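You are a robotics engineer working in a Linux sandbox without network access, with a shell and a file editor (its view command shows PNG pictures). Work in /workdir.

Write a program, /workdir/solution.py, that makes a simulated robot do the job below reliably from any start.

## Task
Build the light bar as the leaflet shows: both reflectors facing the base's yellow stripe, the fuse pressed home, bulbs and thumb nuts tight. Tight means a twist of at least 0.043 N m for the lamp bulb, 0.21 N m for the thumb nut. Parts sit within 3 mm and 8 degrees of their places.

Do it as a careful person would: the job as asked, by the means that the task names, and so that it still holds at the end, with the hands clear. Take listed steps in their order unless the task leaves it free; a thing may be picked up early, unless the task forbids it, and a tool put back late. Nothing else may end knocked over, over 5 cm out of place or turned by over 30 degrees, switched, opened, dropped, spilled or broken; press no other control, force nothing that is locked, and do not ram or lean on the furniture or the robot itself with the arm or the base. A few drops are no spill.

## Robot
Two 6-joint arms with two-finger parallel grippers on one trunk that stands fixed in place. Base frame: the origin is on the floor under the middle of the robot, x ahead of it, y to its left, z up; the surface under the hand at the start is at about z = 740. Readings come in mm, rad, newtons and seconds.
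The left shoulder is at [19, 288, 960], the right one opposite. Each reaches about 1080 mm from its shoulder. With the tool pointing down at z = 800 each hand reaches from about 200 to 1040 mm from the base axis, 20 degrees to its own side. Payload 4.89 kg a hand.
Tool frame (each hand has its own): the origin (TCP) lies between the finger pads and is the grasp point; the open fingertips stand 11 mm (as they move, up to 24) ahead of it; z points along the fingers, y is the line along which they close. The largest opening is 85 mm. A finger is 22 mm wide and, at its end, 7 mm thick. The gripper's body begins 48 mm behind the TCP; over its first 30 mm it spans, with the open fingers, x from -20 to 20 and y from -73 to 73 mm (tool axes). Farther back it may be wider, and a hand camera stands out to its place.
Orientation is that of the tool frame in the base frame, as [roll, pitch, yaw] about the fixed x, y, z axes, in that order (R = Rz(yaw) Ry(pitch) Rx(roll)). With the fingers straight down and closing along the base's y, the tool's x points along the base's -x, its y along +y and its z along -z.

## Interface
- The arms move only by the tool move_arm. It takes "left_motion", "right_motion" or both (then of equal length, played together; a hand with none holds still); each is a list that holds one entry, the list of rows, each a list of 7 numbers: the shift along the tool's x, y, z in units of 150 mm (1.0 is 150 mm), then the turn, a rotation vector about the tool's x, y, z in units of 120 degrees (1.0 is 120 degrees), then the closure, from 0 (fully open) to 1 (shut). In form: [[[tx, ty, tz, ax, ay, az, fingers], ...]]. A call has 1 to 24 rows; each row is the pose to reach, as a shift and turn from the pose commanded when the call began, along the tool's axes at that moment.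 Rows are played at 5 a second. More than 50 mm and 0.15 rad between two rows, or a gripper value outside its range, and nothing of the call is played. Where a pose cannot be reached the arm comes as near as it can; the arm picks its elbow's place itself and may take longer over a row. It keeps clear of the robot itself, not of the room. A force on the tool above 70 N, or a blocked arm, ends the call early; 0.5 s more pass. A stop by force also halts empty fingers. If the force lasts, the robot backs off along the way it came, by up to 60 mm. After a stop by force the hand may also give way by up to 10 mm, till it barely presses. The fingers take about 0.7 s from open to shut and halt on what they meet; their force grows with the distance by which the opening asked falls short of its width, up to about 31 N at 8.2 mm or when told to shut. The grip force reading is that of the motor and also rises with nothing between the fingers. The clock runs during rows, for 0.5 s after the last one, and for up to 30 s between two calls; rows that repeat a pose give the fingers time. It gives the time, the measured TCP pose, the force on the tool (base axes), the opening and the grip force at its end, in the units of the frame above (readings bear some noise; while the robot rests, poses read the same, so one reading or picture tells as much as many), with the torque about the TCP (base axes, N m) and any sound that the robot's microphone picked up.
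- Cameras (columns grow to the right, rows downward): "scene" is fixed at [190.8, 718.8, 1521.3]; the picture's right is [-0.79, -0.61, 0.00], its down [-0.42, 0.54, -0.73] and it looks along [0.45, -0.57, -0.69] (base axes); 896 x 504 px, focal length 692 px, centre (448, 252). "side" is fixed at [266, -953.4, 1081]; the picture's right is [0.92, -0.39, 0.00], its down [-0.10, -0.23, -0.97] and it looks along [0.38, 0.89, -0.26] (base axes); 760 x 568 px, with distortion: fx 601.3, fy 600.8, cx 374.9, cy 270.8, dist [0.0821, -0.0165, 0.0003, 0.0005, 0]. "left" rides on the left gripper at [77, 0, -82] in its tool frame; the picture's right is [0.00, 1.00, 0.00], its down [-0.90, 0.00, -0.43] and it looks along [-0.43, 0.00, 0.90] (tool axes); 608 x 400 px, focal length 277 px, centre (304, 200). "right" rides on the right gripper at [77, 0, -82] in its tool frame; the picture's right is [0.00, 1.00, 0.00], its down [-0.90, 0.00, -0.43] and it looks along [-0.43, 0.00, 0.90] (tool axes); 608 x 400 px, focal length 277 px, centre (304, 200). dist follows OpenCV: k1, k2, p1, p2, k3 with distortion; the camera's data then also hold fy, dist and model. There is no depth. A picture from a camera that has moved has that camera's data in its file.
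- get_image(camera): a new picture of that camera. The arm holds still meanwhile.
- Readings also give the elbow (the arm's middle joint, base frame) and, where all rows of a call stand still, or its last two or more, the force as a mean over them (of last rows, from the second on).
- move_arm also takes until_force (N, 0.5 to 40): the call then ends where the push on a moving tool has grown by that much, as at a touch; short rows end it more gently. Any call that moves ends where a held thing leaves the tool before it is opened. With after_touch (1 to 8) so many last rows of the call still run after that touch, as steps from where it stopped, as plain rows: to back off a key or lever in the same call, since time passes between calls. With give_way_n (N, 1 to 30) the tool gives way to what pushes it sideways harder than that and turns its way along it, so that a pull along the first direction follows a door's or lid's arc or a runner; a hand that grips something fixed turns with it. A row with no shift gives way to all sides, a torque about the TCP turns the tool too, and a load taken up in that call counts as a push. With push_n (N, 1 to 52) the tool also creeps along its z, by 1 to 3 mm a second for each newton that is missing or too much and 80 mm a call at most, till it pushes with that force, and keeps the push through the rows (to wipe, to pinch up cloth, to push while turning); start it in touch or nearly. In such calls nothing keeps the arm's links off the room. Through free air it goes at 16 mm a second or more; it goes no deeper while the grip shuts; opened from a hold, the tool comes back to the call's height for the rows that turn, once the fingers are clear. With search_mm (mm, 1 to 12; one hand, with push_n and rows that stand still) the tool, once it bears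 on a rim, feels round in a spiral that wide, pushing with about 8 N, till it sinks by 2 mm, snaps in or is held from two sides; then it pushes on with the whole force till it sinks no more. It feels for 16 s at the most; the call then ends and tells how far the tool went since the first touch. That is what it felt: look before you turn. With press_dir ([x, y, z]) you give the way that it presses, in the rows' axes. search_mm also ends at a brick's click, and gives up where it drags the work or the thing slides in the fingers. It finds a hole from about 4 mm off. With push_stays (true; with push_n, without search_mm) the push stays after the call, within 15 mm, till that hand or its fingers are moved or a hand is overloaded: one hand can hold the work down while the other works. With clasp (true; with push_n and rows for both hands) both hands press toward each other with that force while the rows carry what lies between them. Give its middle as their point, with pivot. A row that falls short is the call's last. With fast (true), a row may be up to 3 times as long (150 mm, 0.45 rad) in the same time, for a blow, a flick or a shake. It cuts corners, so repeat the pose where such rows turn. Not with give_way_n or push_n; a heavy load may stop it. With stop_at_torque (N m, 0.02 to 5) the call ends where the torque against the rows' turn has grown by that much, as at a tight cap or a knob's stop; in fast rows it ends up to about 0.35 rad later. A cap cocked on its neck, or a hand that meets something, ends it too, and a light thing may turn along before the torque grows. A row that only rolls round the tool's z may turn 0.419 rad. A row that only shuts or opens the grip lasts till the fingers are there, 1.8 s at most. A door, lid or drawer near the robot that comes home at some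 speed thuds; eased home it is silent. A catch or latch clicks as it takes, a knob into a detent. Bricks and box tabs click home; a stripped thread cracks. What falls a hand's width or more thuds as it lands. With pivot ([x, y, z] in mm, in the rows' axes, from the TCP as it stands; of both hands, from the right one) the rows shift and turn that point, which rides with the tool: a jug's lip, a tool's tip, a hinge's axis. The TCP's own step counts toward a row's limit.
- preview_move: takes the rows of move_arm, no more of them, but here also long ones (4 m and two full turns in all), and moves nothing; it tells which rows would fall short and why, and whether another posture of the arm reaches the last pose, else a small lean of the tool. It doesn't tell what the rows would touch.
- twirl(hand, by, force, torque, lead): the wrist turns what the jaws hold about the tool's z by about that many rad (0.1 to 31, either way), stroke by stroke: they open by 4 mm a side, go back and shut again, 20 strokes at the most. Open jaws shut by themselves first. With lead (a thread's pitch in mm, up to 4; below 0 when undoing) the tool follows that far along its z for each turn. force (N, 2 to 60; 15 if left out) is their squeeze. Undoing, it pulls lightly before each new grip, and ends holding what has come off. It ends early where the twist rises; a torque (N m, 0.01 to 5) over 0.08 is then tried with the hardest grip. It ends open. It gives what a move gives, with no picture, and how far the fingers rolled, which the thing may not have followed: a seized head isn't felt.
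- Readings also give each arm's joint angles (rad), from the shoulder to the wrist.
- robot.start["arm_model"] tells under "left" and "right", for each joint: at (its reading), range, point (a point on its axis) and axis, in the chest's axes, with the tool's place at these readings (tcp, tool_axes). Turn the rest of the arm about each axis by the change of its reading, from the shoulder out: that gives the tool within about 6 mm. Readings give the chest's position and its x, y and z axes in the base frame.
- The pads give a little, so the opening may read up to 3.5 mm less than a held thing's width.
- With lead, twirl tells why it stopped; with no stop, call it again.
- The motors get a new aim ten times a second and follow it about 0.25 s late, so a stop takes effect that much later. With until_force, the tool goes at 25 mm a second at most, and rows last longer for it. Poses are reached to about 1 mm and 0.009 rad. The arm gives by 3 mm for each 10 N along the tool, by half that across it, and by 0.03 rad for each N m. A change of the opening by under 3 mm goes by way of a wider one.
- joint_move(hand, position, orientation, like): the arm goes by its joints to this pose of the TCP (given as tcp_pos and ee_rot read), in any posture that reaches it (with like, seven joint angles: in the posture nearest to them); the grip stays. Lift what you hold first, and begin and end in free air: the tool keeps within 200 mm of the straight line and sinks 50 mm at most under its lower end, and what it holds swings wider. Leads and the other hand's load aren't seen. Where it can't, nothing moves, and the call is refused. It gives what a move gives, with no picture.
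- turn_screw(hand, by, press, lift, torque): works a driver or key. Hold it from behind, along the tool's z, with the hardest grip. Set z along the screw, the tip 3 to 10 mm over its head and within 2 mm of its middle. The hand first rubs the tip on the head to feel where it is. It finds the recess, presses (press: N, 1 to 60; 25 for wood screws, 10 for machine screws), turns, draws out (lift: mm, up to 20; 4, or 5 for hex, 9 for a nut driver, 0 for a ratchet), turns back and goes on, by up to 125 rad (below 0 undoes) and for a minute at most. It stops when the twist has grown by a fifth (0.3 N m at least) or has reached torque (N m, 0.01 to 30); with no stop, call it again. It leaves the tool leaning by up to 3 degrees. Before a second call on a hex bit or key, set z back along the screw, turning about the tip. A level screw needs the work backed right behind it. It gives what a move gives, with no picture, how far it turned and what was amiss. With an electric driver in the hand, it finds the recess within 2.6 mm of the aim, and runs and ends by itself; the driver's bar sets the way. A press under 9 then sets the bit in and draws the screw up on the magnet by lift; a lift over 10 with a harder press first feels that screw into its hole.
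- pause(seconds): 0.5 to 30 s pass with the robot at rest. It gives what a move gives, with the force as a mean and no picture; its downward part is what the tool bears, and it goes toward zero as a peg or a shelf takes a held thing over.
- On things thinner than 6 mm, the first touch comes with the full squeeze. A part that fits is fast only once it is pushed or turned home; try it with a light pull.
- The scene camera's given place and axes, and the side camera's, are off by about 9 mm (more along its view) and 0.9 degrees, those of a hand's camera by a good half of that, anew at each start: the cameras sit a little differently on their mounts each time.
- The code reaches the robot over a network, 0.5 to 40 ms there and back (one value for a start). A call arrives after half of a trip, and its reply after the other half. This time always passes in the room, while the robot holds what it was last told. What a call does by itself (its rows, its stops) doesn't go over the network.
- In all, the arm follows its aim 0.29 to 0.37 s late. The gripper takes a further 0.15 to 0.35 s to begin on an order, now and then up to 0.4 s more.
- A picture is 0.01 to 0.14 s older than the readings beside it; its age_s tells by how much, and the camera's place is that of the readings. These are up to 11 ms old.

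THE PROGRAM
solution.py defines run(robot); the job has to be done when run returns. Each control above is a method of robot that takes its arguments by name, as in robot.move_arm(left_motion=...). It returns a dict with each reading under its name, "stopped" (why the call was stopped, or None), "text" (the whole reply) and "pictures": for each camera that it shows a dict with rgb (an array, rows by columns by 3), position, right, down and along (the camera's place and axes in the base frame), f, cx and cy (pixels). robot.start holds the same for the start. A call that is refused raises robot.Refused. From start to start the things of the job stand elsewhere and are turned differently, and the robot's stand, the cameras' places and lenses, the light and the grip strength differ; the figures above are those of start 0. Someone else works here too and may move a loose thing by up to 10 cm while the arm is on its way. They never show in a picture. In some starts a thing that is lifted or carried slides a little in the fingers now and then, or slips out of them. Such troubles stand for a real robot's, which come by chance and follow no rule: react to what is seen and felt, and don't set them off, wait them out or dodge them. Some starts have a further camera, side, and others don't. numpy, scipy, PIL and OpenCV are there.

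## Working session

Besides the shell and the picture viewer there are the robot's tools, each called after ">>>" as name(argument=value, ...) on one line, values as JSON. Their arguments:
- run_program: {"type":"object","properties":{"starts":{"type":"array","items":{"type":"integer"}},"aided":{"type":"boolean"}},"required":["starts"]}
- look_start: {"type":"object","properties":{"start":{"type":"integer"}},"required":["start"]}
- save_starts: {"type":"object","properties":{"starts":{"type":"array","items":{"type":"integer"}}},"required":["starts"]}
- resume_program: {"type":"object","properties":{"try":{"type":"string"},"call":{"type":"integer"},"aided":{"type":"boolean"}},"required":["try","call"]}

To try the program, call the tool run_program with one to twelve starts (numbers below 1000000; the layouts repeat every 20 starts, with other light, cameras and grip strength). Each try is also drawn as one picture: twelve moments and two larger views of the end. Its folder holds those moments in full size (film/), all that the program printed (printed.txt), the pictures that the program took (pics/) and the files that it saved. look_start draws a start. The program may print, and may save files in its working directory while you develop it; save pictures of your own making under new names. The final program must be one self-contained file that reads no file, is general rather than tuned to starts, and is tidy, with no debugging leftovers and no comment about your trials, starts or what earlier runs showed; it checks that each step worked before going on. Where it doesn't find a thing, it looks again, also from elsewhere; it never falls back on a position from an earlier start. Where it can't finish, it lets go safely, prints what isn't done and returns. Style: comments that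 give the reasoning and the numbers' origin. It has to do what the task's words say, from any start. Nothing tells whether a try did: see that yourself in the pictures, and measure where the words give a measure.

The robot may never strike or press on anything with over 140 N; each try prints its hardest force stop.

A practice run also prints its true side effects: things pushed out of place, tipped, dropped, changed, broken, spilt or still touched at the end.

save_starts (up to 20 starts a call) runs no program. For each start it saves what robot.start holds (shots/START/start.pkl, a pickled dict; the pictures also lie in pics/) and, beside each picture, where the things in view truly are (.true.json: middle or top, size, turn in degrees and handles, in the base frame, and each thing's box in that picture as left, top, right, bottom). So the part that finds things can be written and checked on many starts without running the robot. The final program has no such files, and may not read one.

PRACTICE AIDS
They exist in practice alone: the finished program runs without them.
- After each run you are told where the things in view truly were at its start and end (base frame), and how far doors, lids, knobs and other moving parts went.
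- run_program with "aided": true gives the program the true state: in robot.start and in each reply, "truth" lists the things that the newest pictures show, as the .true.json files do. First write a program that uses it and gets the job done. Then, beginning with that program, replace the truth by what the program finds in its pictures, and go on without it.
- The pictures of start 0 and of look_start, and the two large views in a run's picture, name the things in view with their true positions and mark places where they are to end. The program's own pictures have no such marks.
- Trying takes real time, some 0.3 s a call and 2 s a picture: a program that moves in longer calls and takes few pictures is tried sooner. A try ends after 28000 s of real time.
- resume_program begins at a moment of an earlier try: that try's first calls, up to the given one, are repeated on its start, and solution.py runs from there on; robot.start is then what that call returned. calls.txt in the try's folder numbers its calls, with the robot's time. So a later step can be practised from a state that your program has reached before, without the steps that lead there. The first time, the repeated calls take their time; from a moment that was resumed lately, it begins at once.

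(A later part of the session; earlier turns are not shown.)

```bash
cd /workdir; grep ^rel runs/004_start0/printed.txt; python3 -c "
import json,pickle,cv2,numpy as np
L=pickle.load(open('runs/004_start0/log.pkl','rb'))
print([(i,l['tag']) for i,l in enumerate(L)])
ims=[l['reply']['pictures']['left']['rgb'][:,:,::-1] for l in L if l['tag']=='cal']
cv2.imwrite(f'tmp/a.png',np.vstack([np.hstack(ims[k:k+3]) for k in (0,3,6,11)]))
"
```

```text
rel [0, 0, 0] (0, 0, 0) 1 0 {} got [-0.1 -0.1  0.1] [0. 0. 0.] abs [ 545.8  127.1 1065.4] [-0.001 -0.     0.001] 3.0
rel [0, 0, 0] (0, 0, 0) 1 0 {} got [0.  0.1 0. ] [0. 0. 0.] abs [ 545.8  127.2 1065.4] [-0.001 -0.     0.001] 3.9
rel [0, 0, 0] (0, 0, 0) 1 0 {} got [-0.  -0.1 -0. ] [0. 0. 0.] abs [ 545.8  127.1 1065.4] [-0.001 -0.     0.001] 4.7
rel [0, 0, 0.3] (0, 0, 0) 1 0 {} got [0. 0. 0.] [0. 0. 0.] abs [ 545.8  127.1 1065.4] [-0.001 -0.     0.001] 5.6
rel [0, 0, -0.3] (0, 0, 0) 1 0 {} got [0.  0.1 0. ] [0. 0. 0.] abs [ 545.8  127.2 1065.4] [-0.001 -0.     0.001] 6.4
rel [0, 0, 0.3] (0, 0, 0) 1 0 {} got [ 0.5 -0.9  0.9] [0. 0. 0.] abs [ 545.3  126.3 1064.5] [-0.001 -0.     0.001] 7.3
rel [0, 0, -0.3] (0, 0, 0) 1 0 {} got [-0.1  0.4 -1.2] [0. 0. 0.] abs [ 545.4  126.7 1065.7] [-0.001 -0.     0.001] 8.2
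rel [0, 0, 1] (0, 0, 0) 1 0 {} got [-1.1  0.6  1. ] [0. 0. 0.] abs [ 546.5  127.3 1064.7] [-0.001 -0.     0.001] 9.0
rel [0, 0, -1] (0, 0, 0) 1 0 {} got [ 0.3  0.  -0.8] [0. 0. 0.] abs [ 546.2  127.3 1065.5] [-0.001 -0.     0.001] 9.9
rel [0, 0, 1] (0, 0, 0) 1 0 {} got [-0.1 -0.1  1.5] [0. 0. 0.] abs [ 546.3  127.2 1064. ] [-0.001 -0.     0.001] 10.8
rel [0, 0, -1] (0, 0, 0) 1 0 {} got [ 0.2  0.1 -1.1] [0. 0. 0.] abs [ 546.1  127.3 1065.1] [-0.001 -0.     0.001] 11.6
rel [0, 0, 3] (0, 0, 0) 1 0 {} got [0.1 0.1 3. ] [0. 0. 0.] abs [ 546.   127.4 1062.1] [-0.001 -0.     0.001] 12.5
rel [0, 0, -3] (0, 0, 0) 1 0 {} got [ 0.1 -0.2 -3.7] [0. 0. 0.] abs [ 545.9  127.2 1065.8] [-0.001 -0.     0.001] 13.3
rel [0, 0, 3] (0, 0, 0) 1 0 {} got [-0.2  0.1  3. ] [0. 0. 0.] abs [ 546.1  127.3 1062.8] [-0.001 -0.     0.001] 14.2
rel [0, 0, -3] (0, 0, 0) 1 0 {} got [-0.1  0.  -3.1] [0. 0. 0.] abs [ 546.2  127.3 1065.9] [-0.001 -0.     0.001] 15.1
rel [0, 0, 10] (0, 0, 0) 1 0 {} got [-0.5 -0.7 10.8] [0. 0. 0.] abs [ 546.7  126.6 1055.1] [-0.001 -0.     0.001] 15.9
rel [0, 0, -10] (0, 0, 0) 1 0 {} got [ 1.  -0.5 -9.4] [0. 0. 0.] abs [ 545.7  126.1 1064.5] [-0.001 -0.     0.001] 16.8
rel [0, 0, 10] (0, 0, 0) 1 0 {} got [-0.8  0.5  9.8] [0. 0. 0.] abs [ 546.5  126.6 1054.7] [-0.001 -0.     0.001] 17.6
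rel [0, 0, -10] (0, 0, 0) 1 0 {} got [  1.1   0.3 -11.4] [0. 0. 0.] abs [ 545.4  126.9 1066.1] [-0.001 -0.     0.001] 18.5
rel [0, 0, 40] (0, 0, 0) 1 0 {} got [-0.6 -0.1 40.3] [0. 0. 0.] abs [ 546.   126.8 1025.8] [-0.001 -0.     0.001] 19.4
rel [0, 0, -40] (0, 0, 0) 1 0 {} got [  0.9  -0.7 -39.3] [ 0.    -0.002 -0.   ] abs [ 545.1  126.1 1065.1] [-0.001 -0.002  0.001] 20.2
rel [0, 0, 40] (0, 0, 0) 1 0 {} got [-1.4 -1.4 38.6] [-0.     0.002  0.   ] abs [ 546.6  124.7 1026.5] [-0.001 -0.     0.001] 21.1
rel [0, 0, -40] (0, 0, 0) 1 0 {} got [ -0.8   0.9 -40.7] [ 0.    -0.002 -0.   ] abs [ 547.4  125.6 1067.2] [-0.001 -0.002  0.001] 22.0
rel [0.3, 0, 0] (0, 0, 0) 1 0 {} got [0.6 0.5 0.7] [-0.     0.002  0.   ] abs [ 546.8  126.1 1066.5] [-0.001 -0.     0.001] 22.8
rel [-0.3, 0, 0] (0, 0, 0) 1 0 {} got [-0.1 -0.2 -0.1] [0. 0. 0.] abs [ 546.9  125.9 1066.6] [-0.001 -0.     0.001] 23.7
rel [1, 0, 0] (0, 0, 0) 1 0 {} got [0.9 0.9 1. ] [0. 0. 0.] abs [ 546.   126.8 1065.6] [-0.001 -0.     0.001] 24.6
rel [-1, 0, 0] (0, 0, 0) 1 0 {} got [-0.  -0.1 -0. ] [0. 0. 0.] abs [ 546.   126.7 1065.6] [-0.001 -0.     0.001] 25.4
rel [3, 0, 0] (0, 0, 0) 1 0 {} got [2.8 0.2 0.4] [0. 0. 0.] abs [ 543.2  126.9 1065.2] [-0.001 -0.     0.001] 26.4
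rel [-3, 0, 0] (0, 0, 0) 1 0 {} got [-2.9 -0.2  0.6] [0. 0. 0.] abs [ 546.1  126.7 1064.6] [-0.001 -0.     0.001] 27.3
rel [0, 0, 40] (0, 0, 0) 4 3 {} got [ 0.2  0.8 39.5] [0. 0. 0.] abs [ 545.9  127.5 1025.1] [-0.001 -0.     0.001] 29.3
rel [0, 0, 0] (0, 0, 0) 1 0 {} got [ 0.1 -0.  -0. ] [0. 0. 0.] abs [ 545.8  127.5 1025.1] [-0.001 -0.     0.001] 30.2
rel [0, 0, -40] (0, 0, 0) 4 0 {'until_force': 5} got [ -0.6  -0.6 -40.1] [0. 0. 0.] abs [ 546.4  126.9 1065.2] [-0.001 -0.     0.001] 32.5
rel [0, 0, 40] (0, 0, 0) 4 3 {} got [ 0.1  0.1 39.4] [0. 0. 0.] abs [ 546.3  127.  1025.8] [-0.001 -0.     0.001] 34.5
rel [0, 0, 0] (0, 0, 0) 1 0 {} got [-0.1  0.   0. ] [0. 0. 0.] abs [ 546.4  127.  1025.8] [-0.001 -0.     0.001] 35.4
rel [0, 0, -40] (0, 0, 0) 4 0 {'until_force': 5} got [  1.   -0.3 -39.8] [0. 0. 0.] abs [ 545.4  126.7 1065.6] [-0.001 -0.     0.001] 37.6
[(0, 'cal'), (1, 'cal'), (2, 'cal'), (3, 'cal'), (4, 'cal'), (5, 'cal'), (6, 'cal'), (7, 'cal'), (8, 'cal'), (9, 'cal'), (10, 'cal'), (11, 'cal'), (12, 'cal'), (13, 'cal'), (14, 'gear_hi'), (15, 'gear'), (16, 'gear'), (17, 'motor_hi'), (18, 'motor'), (19, 'motor'), (20, 'motor'), (21, 'motor'), (22, 'fuse_hi'), (23, 'fuse'), (24, 'fuse'), (25, 'fuse'), (26, 'fuse'), (27, 'holder_hi'), (28, 'holder'), (29, 'holder'), (30, 'holder'), (31, 'bush_hi'), (32, 'bush'), (33, 'bush'), (34, 'nut_hi'), (35, 'nut'), (36, 'nut'), (37, 'bulb_hi'), (38, 'bulb'), (39, 'bulb'), (40, 'bulb'), (41, 'mirror_hi'), (42, 'mirror'), (43, 'mirror_hi'), (44, 'mirror'), (45, 'mirror_hi'), (46, 'mirror'), (47, 'refl_hi'), (48, 'refl'), (49, 'refl_hi'), (50, 'refl'), (51, 'refl_hi'), (52, 'refl'), (53, 'refl_hi'), (54, 'refl'), (55, 'refl_hi'), (56, 'refl'), (57, 'refl_hi'), (58, 'refl'), (59, 'dome_hi'), (60, 'dome'), (61, 'dome'), (62, 'dome')]
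```

View /workdir/tmp/a.png

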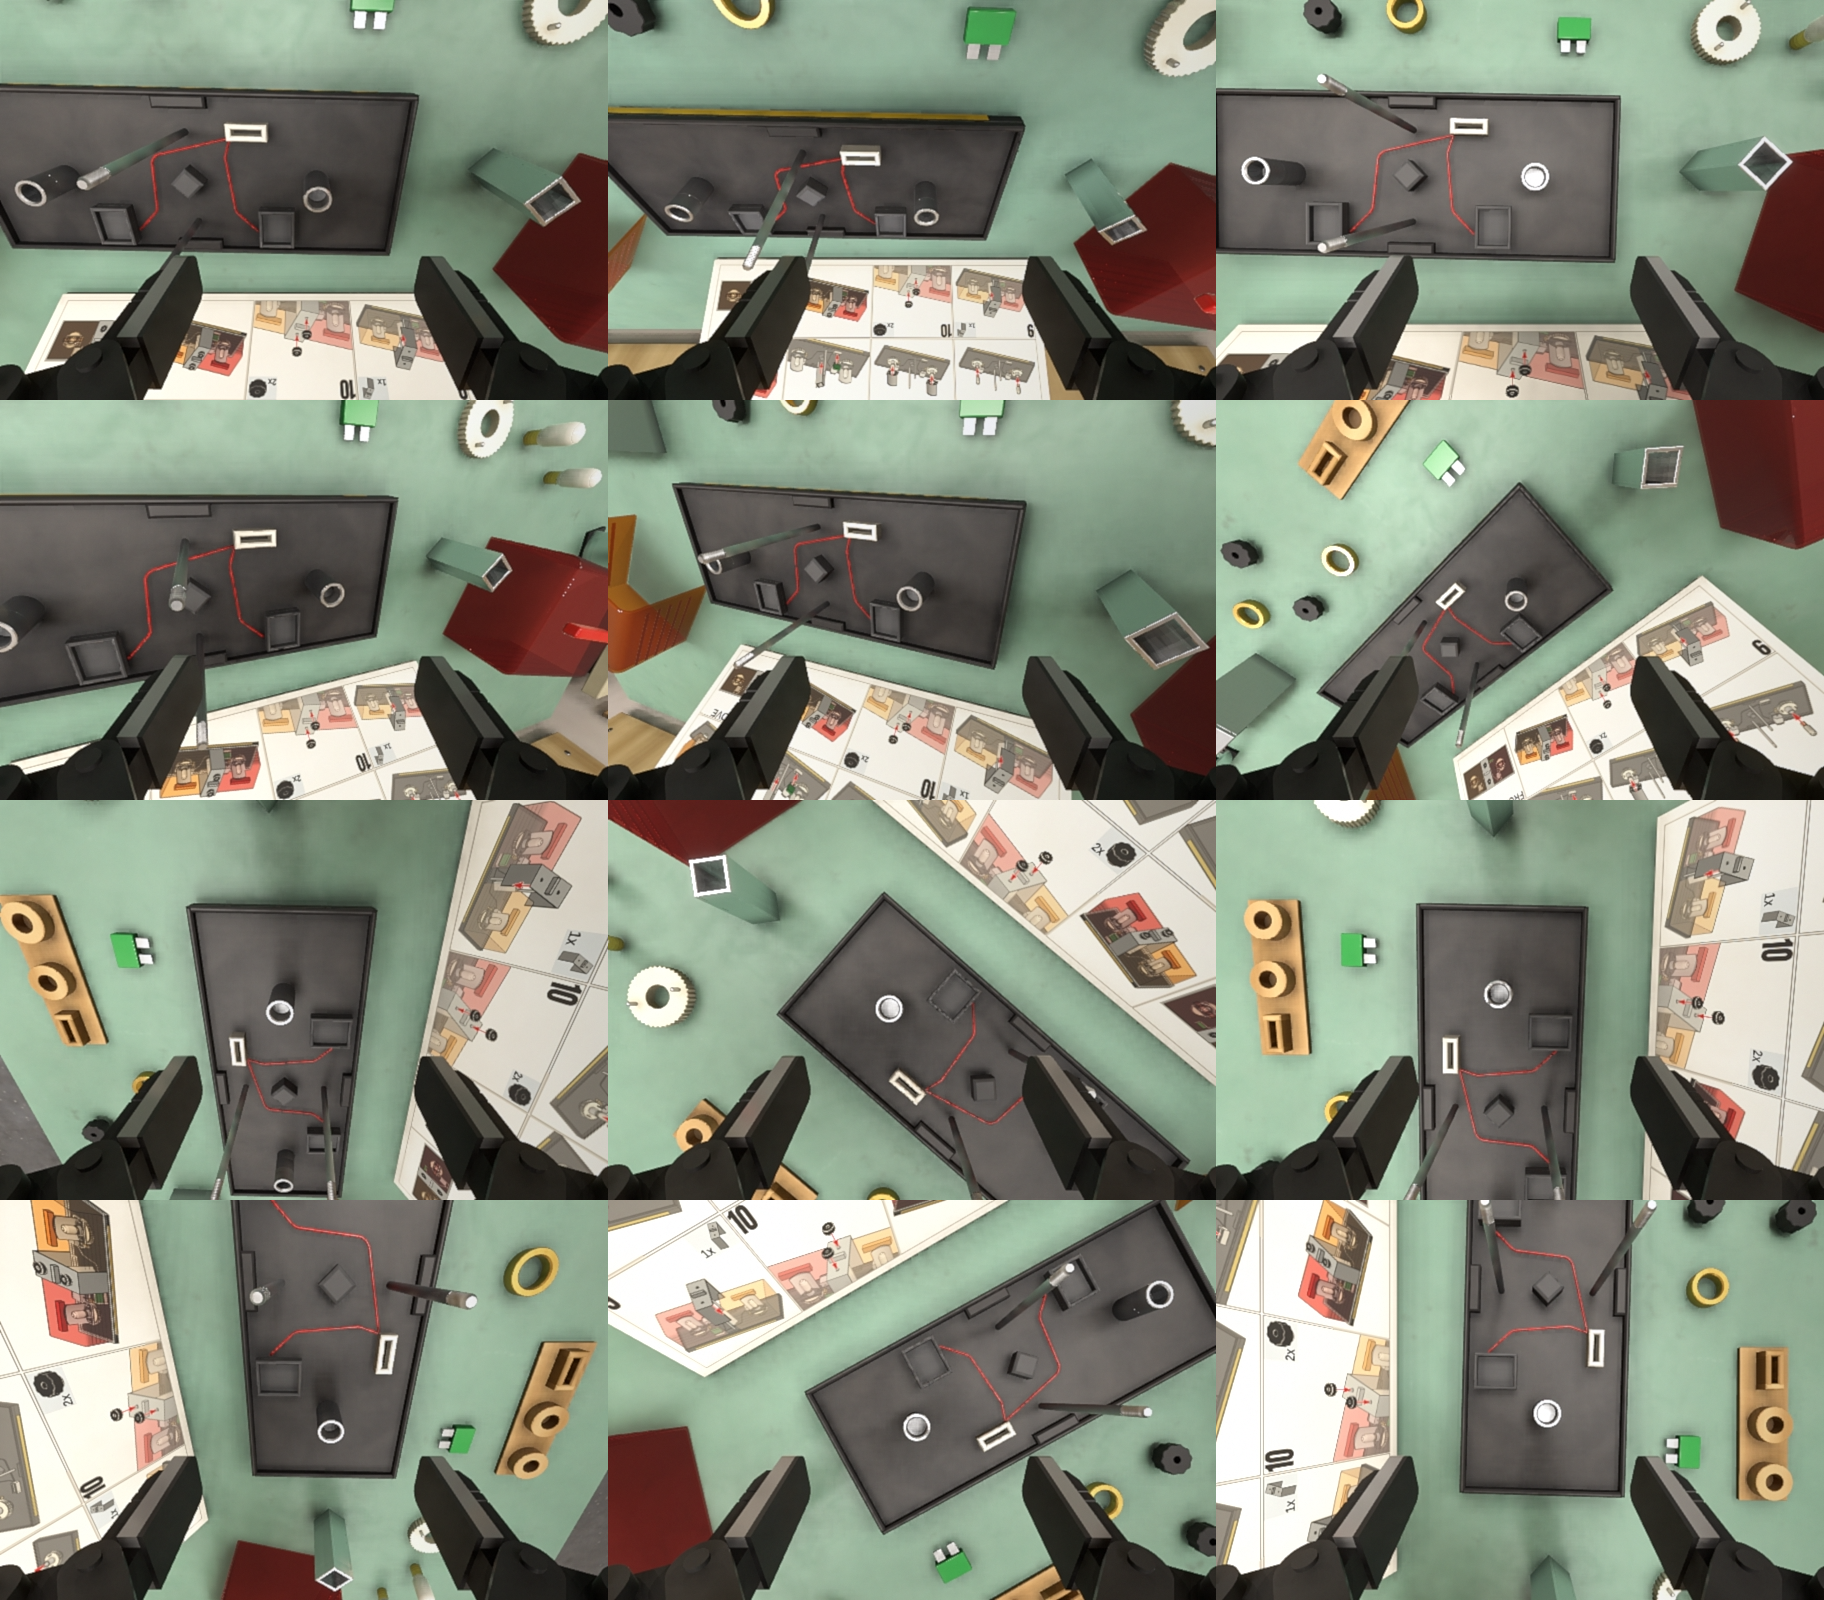

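```bash
cd /workdir; cat > dev/crop.py <<'E'
import pickle,cv2,numpy as np,sys
def sheet(ims,cols,path):
    h=max(i.shape[0] for i in ims); w=max(i.shape[1] for i in ims)
    rows=(len(ims)+cols-1)//cols
    S=np.zeros((rows*h,cols*w,3),np.uint8)
    for k,i in enumerate(ims): S[k//cols*h:k//cols*h+i.shape[0],k%cols*w:k%cols*w+i.shape[1]]=i
    cv2.imwrite(path,S)
def crops(L,idx,half,z,cols,path,c=(304,200)):
    ims=[]
    for i in idx:
        im=list(L[i]['reply']['pictures'].values())[0]['rgb'][:,:,::-1]
        a=cv2.resize(im[max(0,c[1]-half):c[1]+half,c[0]-half:c[0]+half],None,fx=z,fy=z,interpolation=cv2.INTER_CUBIC)
        cv2.putText(a,str(i),(3,18),0,0.6,(0,0,255),2); ims.append(a)
    sheet(ims,cols,path)
E
cd dev; python3 -c "
from crop import *
L=pickle.load(open('../runs/004_start0/log.pkl','rb'))
crops(L,[15,16,18,19,20,21,23,24,25,26,32,33,35,36,38,39,40,42,44,46],85,2.2,5,'../tmp/a.png')
crops(L,[28,29,30,48,50,52,54,56,58,60,61,62],170,1.4,4,'../tmp/b.png')
"
```

```text
(no output)
```

View /workdir/tmp/a.png

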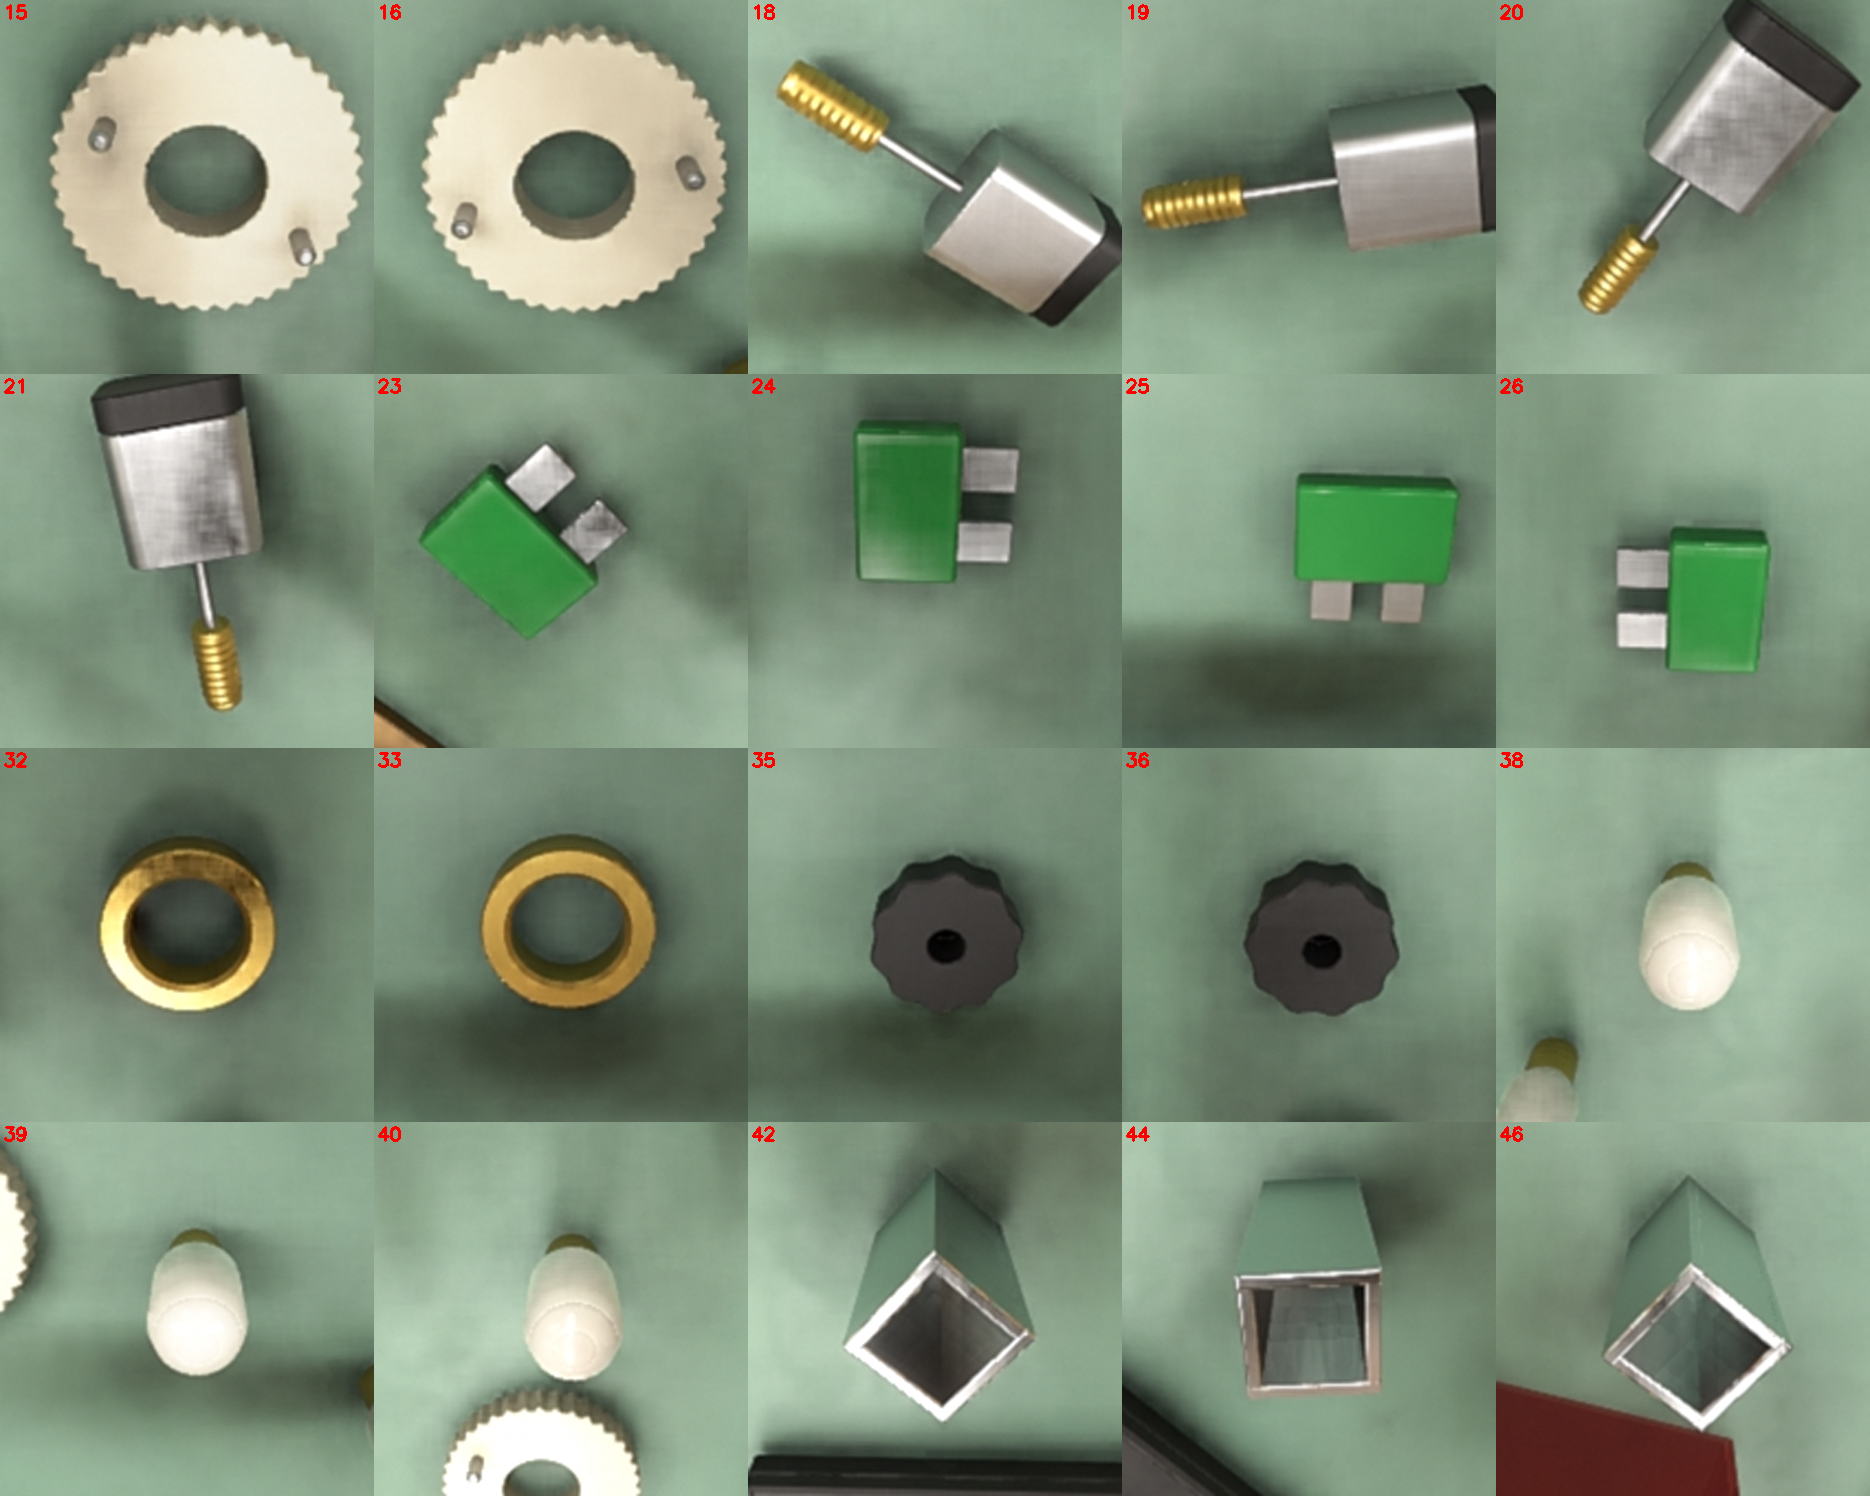

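View /workdir/tmp/b.png

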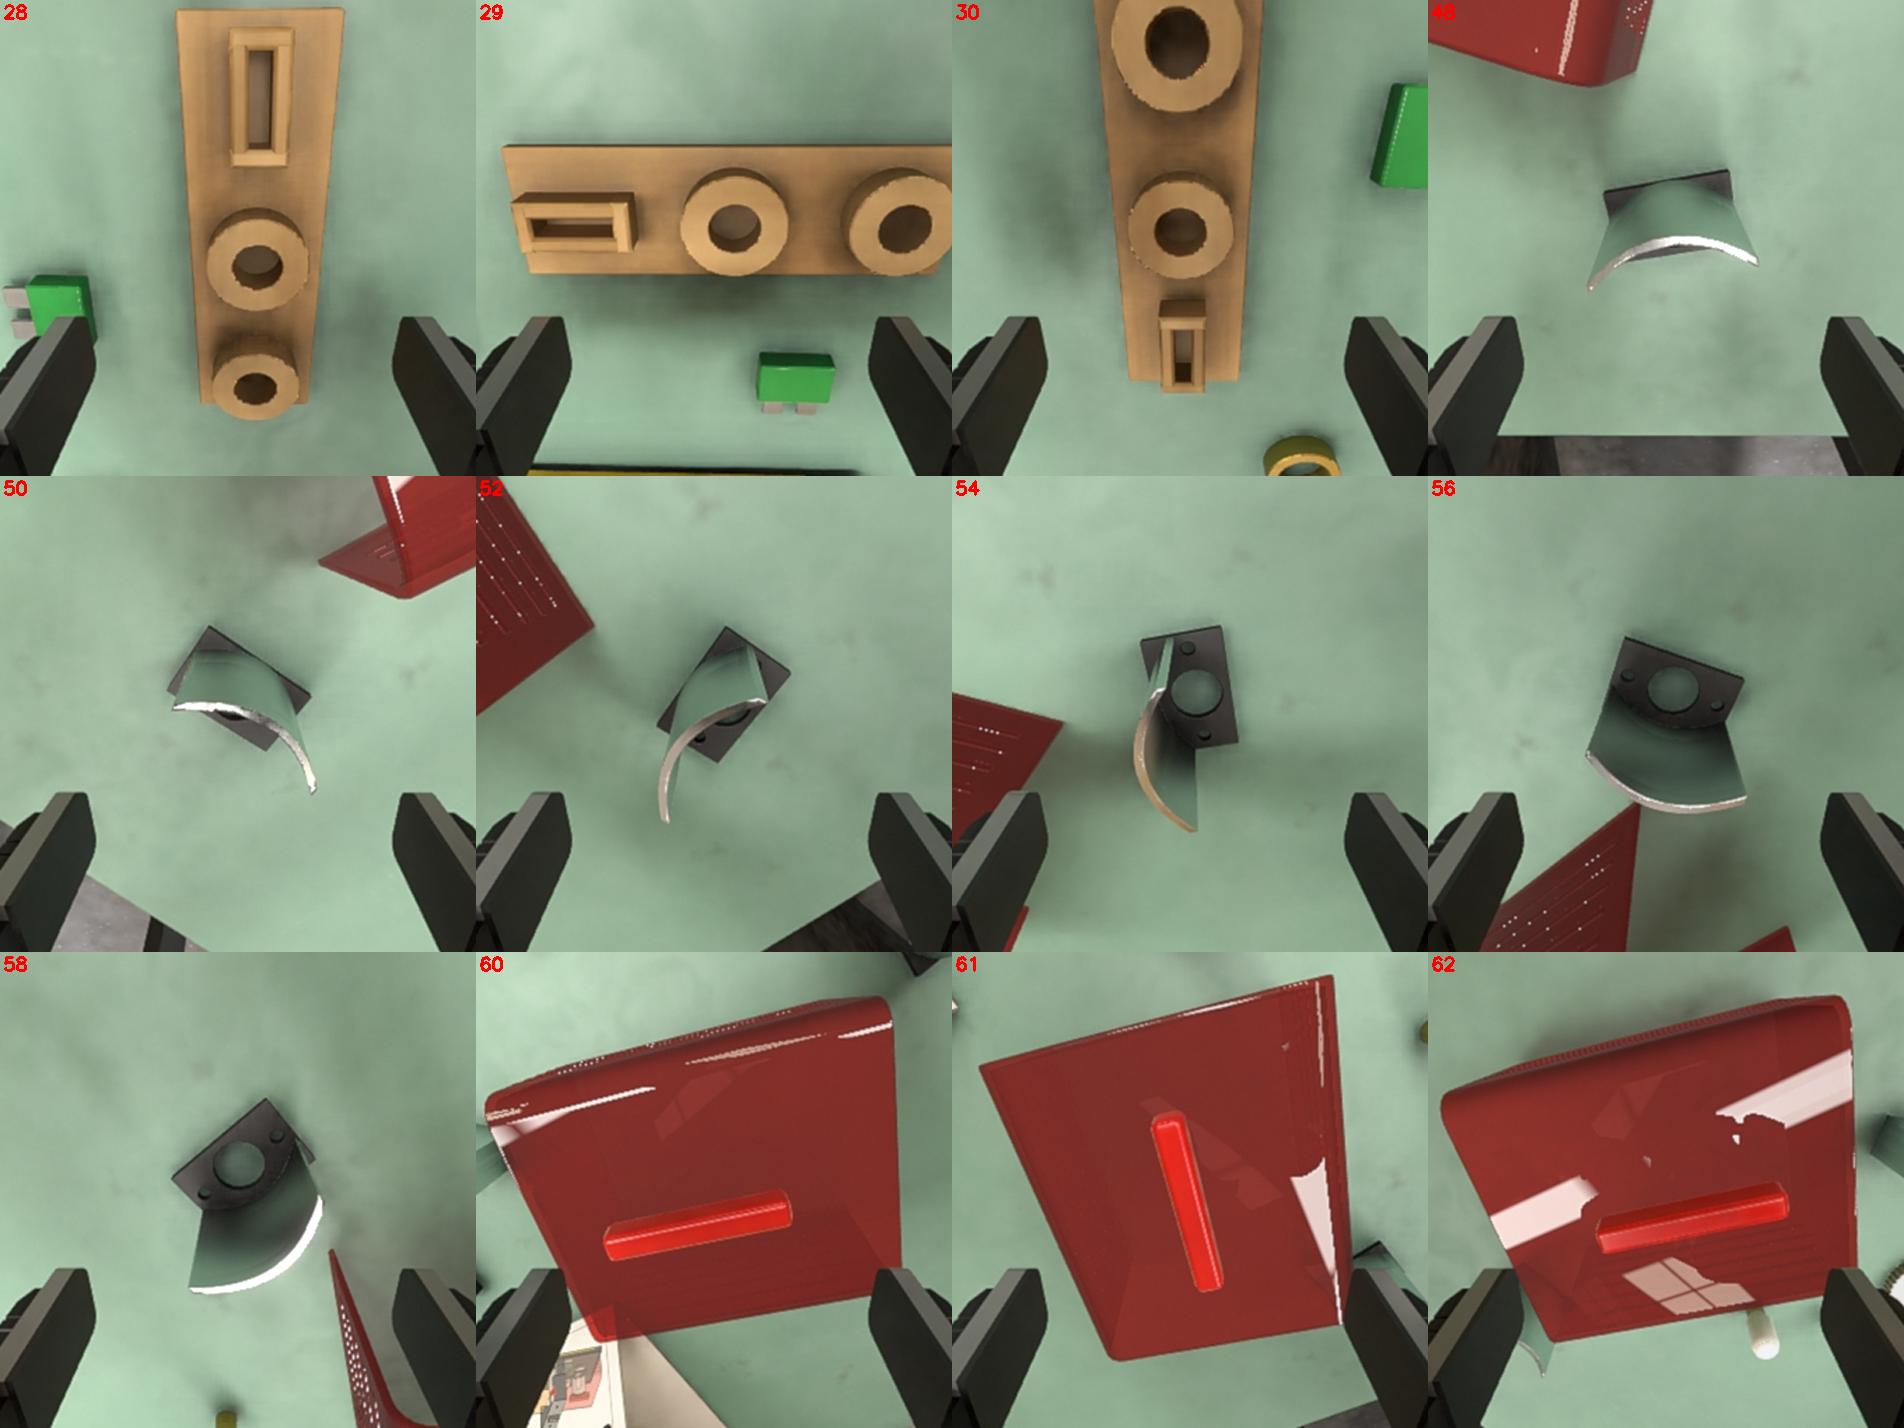

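```bash
cd /workdir/dev; cat > ba.py <<'E'
import pickle,cv2,numpy as np,sys
from scipy.spatial.transform import Rotation as Rot
from scipy.optimize import least_squares
np.set_printoptions(suppress=True,precision=3,linewidth=150)
L=pickle.load(open('../runs/004_start0/log.pkl','rb'))
M=[];V=[]
for l in L:
    c=l['reply']['pictures']['left']; p=np.array(l['last']['left_tcp_pos']); R=Rot.from_euler('xyz',l['last']['left_ee_rot']).as_matrix()
    Rc=np.array([c['right'],c['down'],c['along']]).T
    M.append(np.r_[R.T@(c['position']-p),Rot.from_matrix(R.T@Rc).as_rotvec()*1000])
    V.append((c['position'],Rot.from_matrix(Rc).as_matrix(),c['rgb']))
M=np.array(M);print(M.mean(0),M.std(0)); print(M[:14])
for s in range(8):
    d=pickle.load(open(f'../shots/{s}/start.pkl','rb'))
    for h in ('left','right'):
        c=d['pictures'][h]; p=np.array(d[h+'_tcp_pos']); R=Rot.from_euler('xyz',d[h+'_ee_rot']).as_matrix()
        Rc=np.array([c['right'],c['down'],c['along']]).T
        print(s,h,R.T@(c['position']-p),Rot.from_matrix(R.T@Rc).as_rotvec()*1000, np.array(d['arm_model'][h]['tcp'])+[0,0,960]-p)
L2=pickle.load(open('../runs/003_start0/log.pkl','rb'))
V=V[:14]
for l in L2:
    c=l['reply']['pictures']['left'];Rc=np.array([c['right'],c['down'],c['along']]).T
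    V.append((c['position'],Rot.from_matrix(Rc).as_matrix(),c['rgb']))
sift=cv2.SIFT_create(0,3,0.02,10,1.6,enable_precise_upscale=True)
dark=np.max([v[2].max(2) for v in V[14:]],0)<110
mask=(cv2.dilate(dark.astype(np.uint8),np.ones((21,21)))==0).astype(np.uint8)
F=[sift.detectAndCompute(cv2.cvtColor(v[2],cv2.COLOR_RGB2GRAY),mask) for v in V]
bf=cv2.BFMatcher();P=[]
for i in range(len(V)):
    for j in range(i):
        m=[a for a,b in bf.knnMatch(F[i][1],F[j][1],2) if a.distance<0.7*b.distance and F[i][0][a.queryIdx].size<8]
        P+=[(i,j,*F[i][0][a.queryIdx].pt,*F[j][0][a.trainIdx].pt) for a in m]
P=np.array(P);print(len(P))
pos=np.array([v[0] for v in V]);Rs=np.array([v[1] for v in V])
def res(x,P):
    dR=Rot.from_rotvec(x[3:6]/1000).as_matrix()
    def ray(i,uv):
        n=(uv-[304+x[7],200+x[8]])/(277+x[6]); r2=(n**2).sum(1,keepdims=True); n=n*(1+x[9]*r2/100)
        d=np.c_[n,np.ones(len(n))]@dR.T
        return pos[i]+Rs[i]@x[:3],np.einsum('nij,nj->ni',Rs[i],d)
    o1,d1=ray(P[:,0].astype(int),P[:,2:4]);o2,d2=ray(P[:,1].astype(int),P[:,4:6])
    n=np.cross(d1,d2);nn=(n**2).sum(1);b=o2-o1
    t1=(np.cross(b,d2)*n).sum(1)/nn;t2=(np.cross(b,d1)*n).sum(1)/nn
    return (b*n).sum(1)/np.sqrt(nn)/np.sqrt(t1**2+t2**2)*277
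for name,free,sel in (('ext',6,P[:,0]<99),('ext cal only',6,P[:,0]<14),('f',7,P[:,0]<99),('all',10,P[:,0]<99),('all cal only',10,P[:,0]<14)):
    x=np.zeros(10);x[7:9]=-0.5
    Q=P[sel]
    for sc in (3,1,0.3):
        r=least_squares(lambda y:res(np.r_[y,x[free:]],Q),x[:free],loss='cauchy',f_scale=sc);x[:free]=r.x
    e=res(x,Q);print(name,x,np.median(abs(e)),(abs(e)<1).sum())
E
python3 ba.py
```

```text
[  76.926    0.122  -82.09  -348.663 -348.402 1542.3  ] [0.358 0.314 0.139 1.328 1.06  0.687]
[[  76.9      0.403  -81.9   -347.903 -348.13  1541.551]
 [  76.707    0.529  -82.08  -347.007 -347.777 1543.68 ]
 [  77.331    0.467  -81.878 -348.386 -348.741 1541.758]
 [  76.837    0.624  -82.147 -348.39  -346.731 1542.13 ]
 [  76.917    0.218  -81.917 -349.039 -348.527 1541.277]
 [  77.051    0.425  -82.254 -346.922 -347.218 1542.746]
 [  77.166    0.013  -82.046 -346.994 -348.888 1541.472]
 [  77.31    -0.381  -82.134 -347.983 -349.3   1542.322]
 [  77.306   -0.05   -82.045 -346.484 -349.181 1542.395]
 [  77.001    0.546  -82.201 -347.6   -347.428 1543.573]
 [  76.504    0.469  -82.276 -349.567 -348.455 1543.461]
 [  76.49    -0.165  -82.283 -351.398 -348.164 1542.889]
 [  76.857   -0.217  -82.095 -350.057 -350.23  1542.022]
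 [  77.004    0.102  -82.167 -350.476 -348.262 1542.387]]
0 left [ 76.7     0.203 -82.2  ] [-348.019 -348.152 1541.502] [ 0.2 -0.1  0. ]
0 right [ 75.8     0.403 -81.4  ] [-348.067 -347.797 1541.982] [ 0.1 -0.1  0.2]
1 left [ 76.6     0.294 -82.1  ] [-349.867 -348.801 1541.831] [ 0.1 -0.2  0.1]
1 right [ 76.3    -0.602 -81.2  ] [-351.025 -347.546 1542.295] [-0.1 -0.4 -0.1]
2 left [ 76.8     0.297 -82.2  ] [-348.204 -347.976 1543.093] [ 0.1 -0.1 -0.1]
2 right [ 76.037  -0.108 -81.452] [-346.085 -348.498 1543.166] [-0.1 -0.2  0.1]
3 left [ 77.2     0.203 -82.   ] [-348.293 -349.172 1540.305] [ 0.1 -0.4 -0.1]
3 right [ 76.4     1.064 -81.2  ] [-348.605 -348.801 1541.178] [-0.1 -0.2  0. ]
4 left [ 76.7     0.379 -81.9  ] [-347.223 -349.345 1543.453] [ 0.  -0.2  0. ]
4 right [ 76.1    -0.622 -81.4  ] [-347.096 -349.466 1543.393] [ 0.  -0.1  0. ]
5 left [ 77.2    -0.028 -82.   ] [-348.759 -347.886 1544.233] [ 0.1 -0.2  0. ]
5 right [ 77.6     0.894 -80.999] [-348.357 -347.522 1543.616] [-0.2 -0.2 -0.2]
6 left [ 77.1     0.071 -82.1  ] [-347.925 -348.742 1542.992] [ 0.3 -0.2  0.1]
6 right [ 77.199   0.913 -81.   ] [-348.765 -347.537 1542.872] [-0.3 -0.3 -0.1]
7 left [ 77.2    0.12 -82.  ] [-347.896 -348.855 1540.185] [0.  0.  0.1]
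7 right [ 77.137   0.779 -81.254] [-346.284 -348.977 1541.364] [-0.3 -0.2  0. ]
29024
ext [-1.337  0.893  7.343  3.852 -3.989 -0.099  0.    -0.5   -0.5    0.   ] 0.38467861878139786 18223
ext cal only [-1.286  0.842  6.182  3.75  -4.291  2.891  0.    -0.5   -0.5    0.   ] 0.2047438567483366 6785
f [-1.286  0.719  6.78   3.156 -4.155 -0.179  0.87  -0.5   -0.5    0.   ] 0.38546863601294357 18221
all [-1.335  0.678  6.773  3.364 -4.154 -0.148  0.944 -0.555 -0.627  0.037] 0.38497908357002625 18220
all cal only [  -3609.306      20.613 -612184.049      -0.815     -10.445      -4.684 3402023.347  -72594.703    3522.447  -51301.515] 0.0014659767090380285 9149
```

```bash
cd /workdir/dev; cat >> ba.py <<'E'
print('--- tcp based')
Mr=Rot.from_rotvec(M.mean(0)[3:]/1000).as_matrix()
LL=L[:14]+L2
pos_c,Rs_c=pos,Rs
Rt=np.array([Rot.from_euler('xyz',l['last']['left_ee_rot']).as_matrix() for l in LL])
pos_t=np.array([l['last']['left_tcp_pos'] for l in LL])+Rt@np.array([77,0,-82.]);Rs_t=Rt@Mr
for nm,(pos,Rs) in (('cam',(pos_c,Rs_c)),('tcp',(pos_t,Rs_t))):
  for name,free,sel in (('ext',6,P[:,0]<99),('cal only',6,P[:,0]<14),('cal f',7,P[:,0]<14)):
    x=np.zeros(10);x[7:9]=-0.5
    Q=P[sel]
    for sc in (3,1,0.3):
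        r=least_squares(lambda y:res(np.r_[y,x[free:]],Q),x[:free],loss='cauchy',f_scale=sc);x[:free]=r.x
    e=res(x,Q);print(nm,name,x,np.median(abs(e[abs(e)<1])),(abs(e)<1).sum())
    print('   ',np.array([np.median(abs(e[(abs(e)<2)&((Q[:,0]==i)|(Q[:,1]==i))])) for i in range(int(Q[:,0].max())+1)]).round(2))
print([l['reply']['pictures']['left']['age_s'] for l in LL])
E
python3 ba.py | sed -n '/--- tcp/,$p'
```

```text
--- tcp based
cam ext [-1.337  0.893  7.343  3.852 -3.989 -0.099  0.    -0.5   -0.5    0.   ] 0.18808721035368586 18223
    [0.15 0.19 0.14 0.16 0.15 0.16 0.17 0.13 0.15 0.19 0.18 0.19 0.16 0.14 0.18 0.26 0.2  0.22 0.21 0.38 0.23 0.21 0.19 0.27 0.19 0.2 ]
cam cal only [-1.286  0.842  6.182  3.75  -4.291  2.891  0.    -0.5   -0.5    0.   ] 0.1340296228041127 6785
    [0.13 0.18 0.13 0.15 0.12 0.13 0.16 0.11 0.14 0.18 0.15 0.15 0.14 0.12]
cam cal f [-1.207  0.786  6.067  3.568 -4.565  3.209 -0.018 -0.5   -0.5    0.   ] 0.13487709890581973 6780
    [0.13 0.18 0.13 0.15 0.12 0.13 0.16 0.11 0.14 0.17 0.15 0.15 0.14 0.12]
tcp ext [-1.168  0.885  8.068  4.212 -4.834  0.298  0.    -0.5   -0.5    0.   ] 0.18777866242095023 18210
    [0.16 0.16 0.16 0.17 0.23 0.16 0.17 0.19 0.17 0.18 0.17 0.16 0.17 0.17 0.19 0.22 0.21 0.18 0.19 0.24 0.24 0.21 0.23 0.22 0.26 0.22]
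tcp cal only [-1.27   0.791  7.659  3.922 -4.415 -1.201  0.    -0.5   -0.5    0.   ] 0.1564627042537008 6773
    [0.15 0.15 0.16 0.17 0.23 0.14 0.14 0.17 0.15 0.17 0.16 0.15 0.15 0.15]
tcp cal f [-1.192  0.637  7.663  3.303 -4.662 -0.961  0.923 -0.5   -0.5    0.   ] 0.153941399287941 6773
    [0.15 0.15 0.15 0.16 0.23 0.14 0.14 0.18 0.16 0.16 0.16 0.15 0.15 0.14]
[0.131, 0.128, 0.12, 0.111, 0.126, 0.129, 0.121, 0.115, 0.108, 0.106, 0.132, 0.124, 0.129, 0.123, 0.12, 0.136, 0.111, 0.119, 0.117, 0.132, 0.125, 0.108, 0.133, 0.106, 0.13, 0.107]
```

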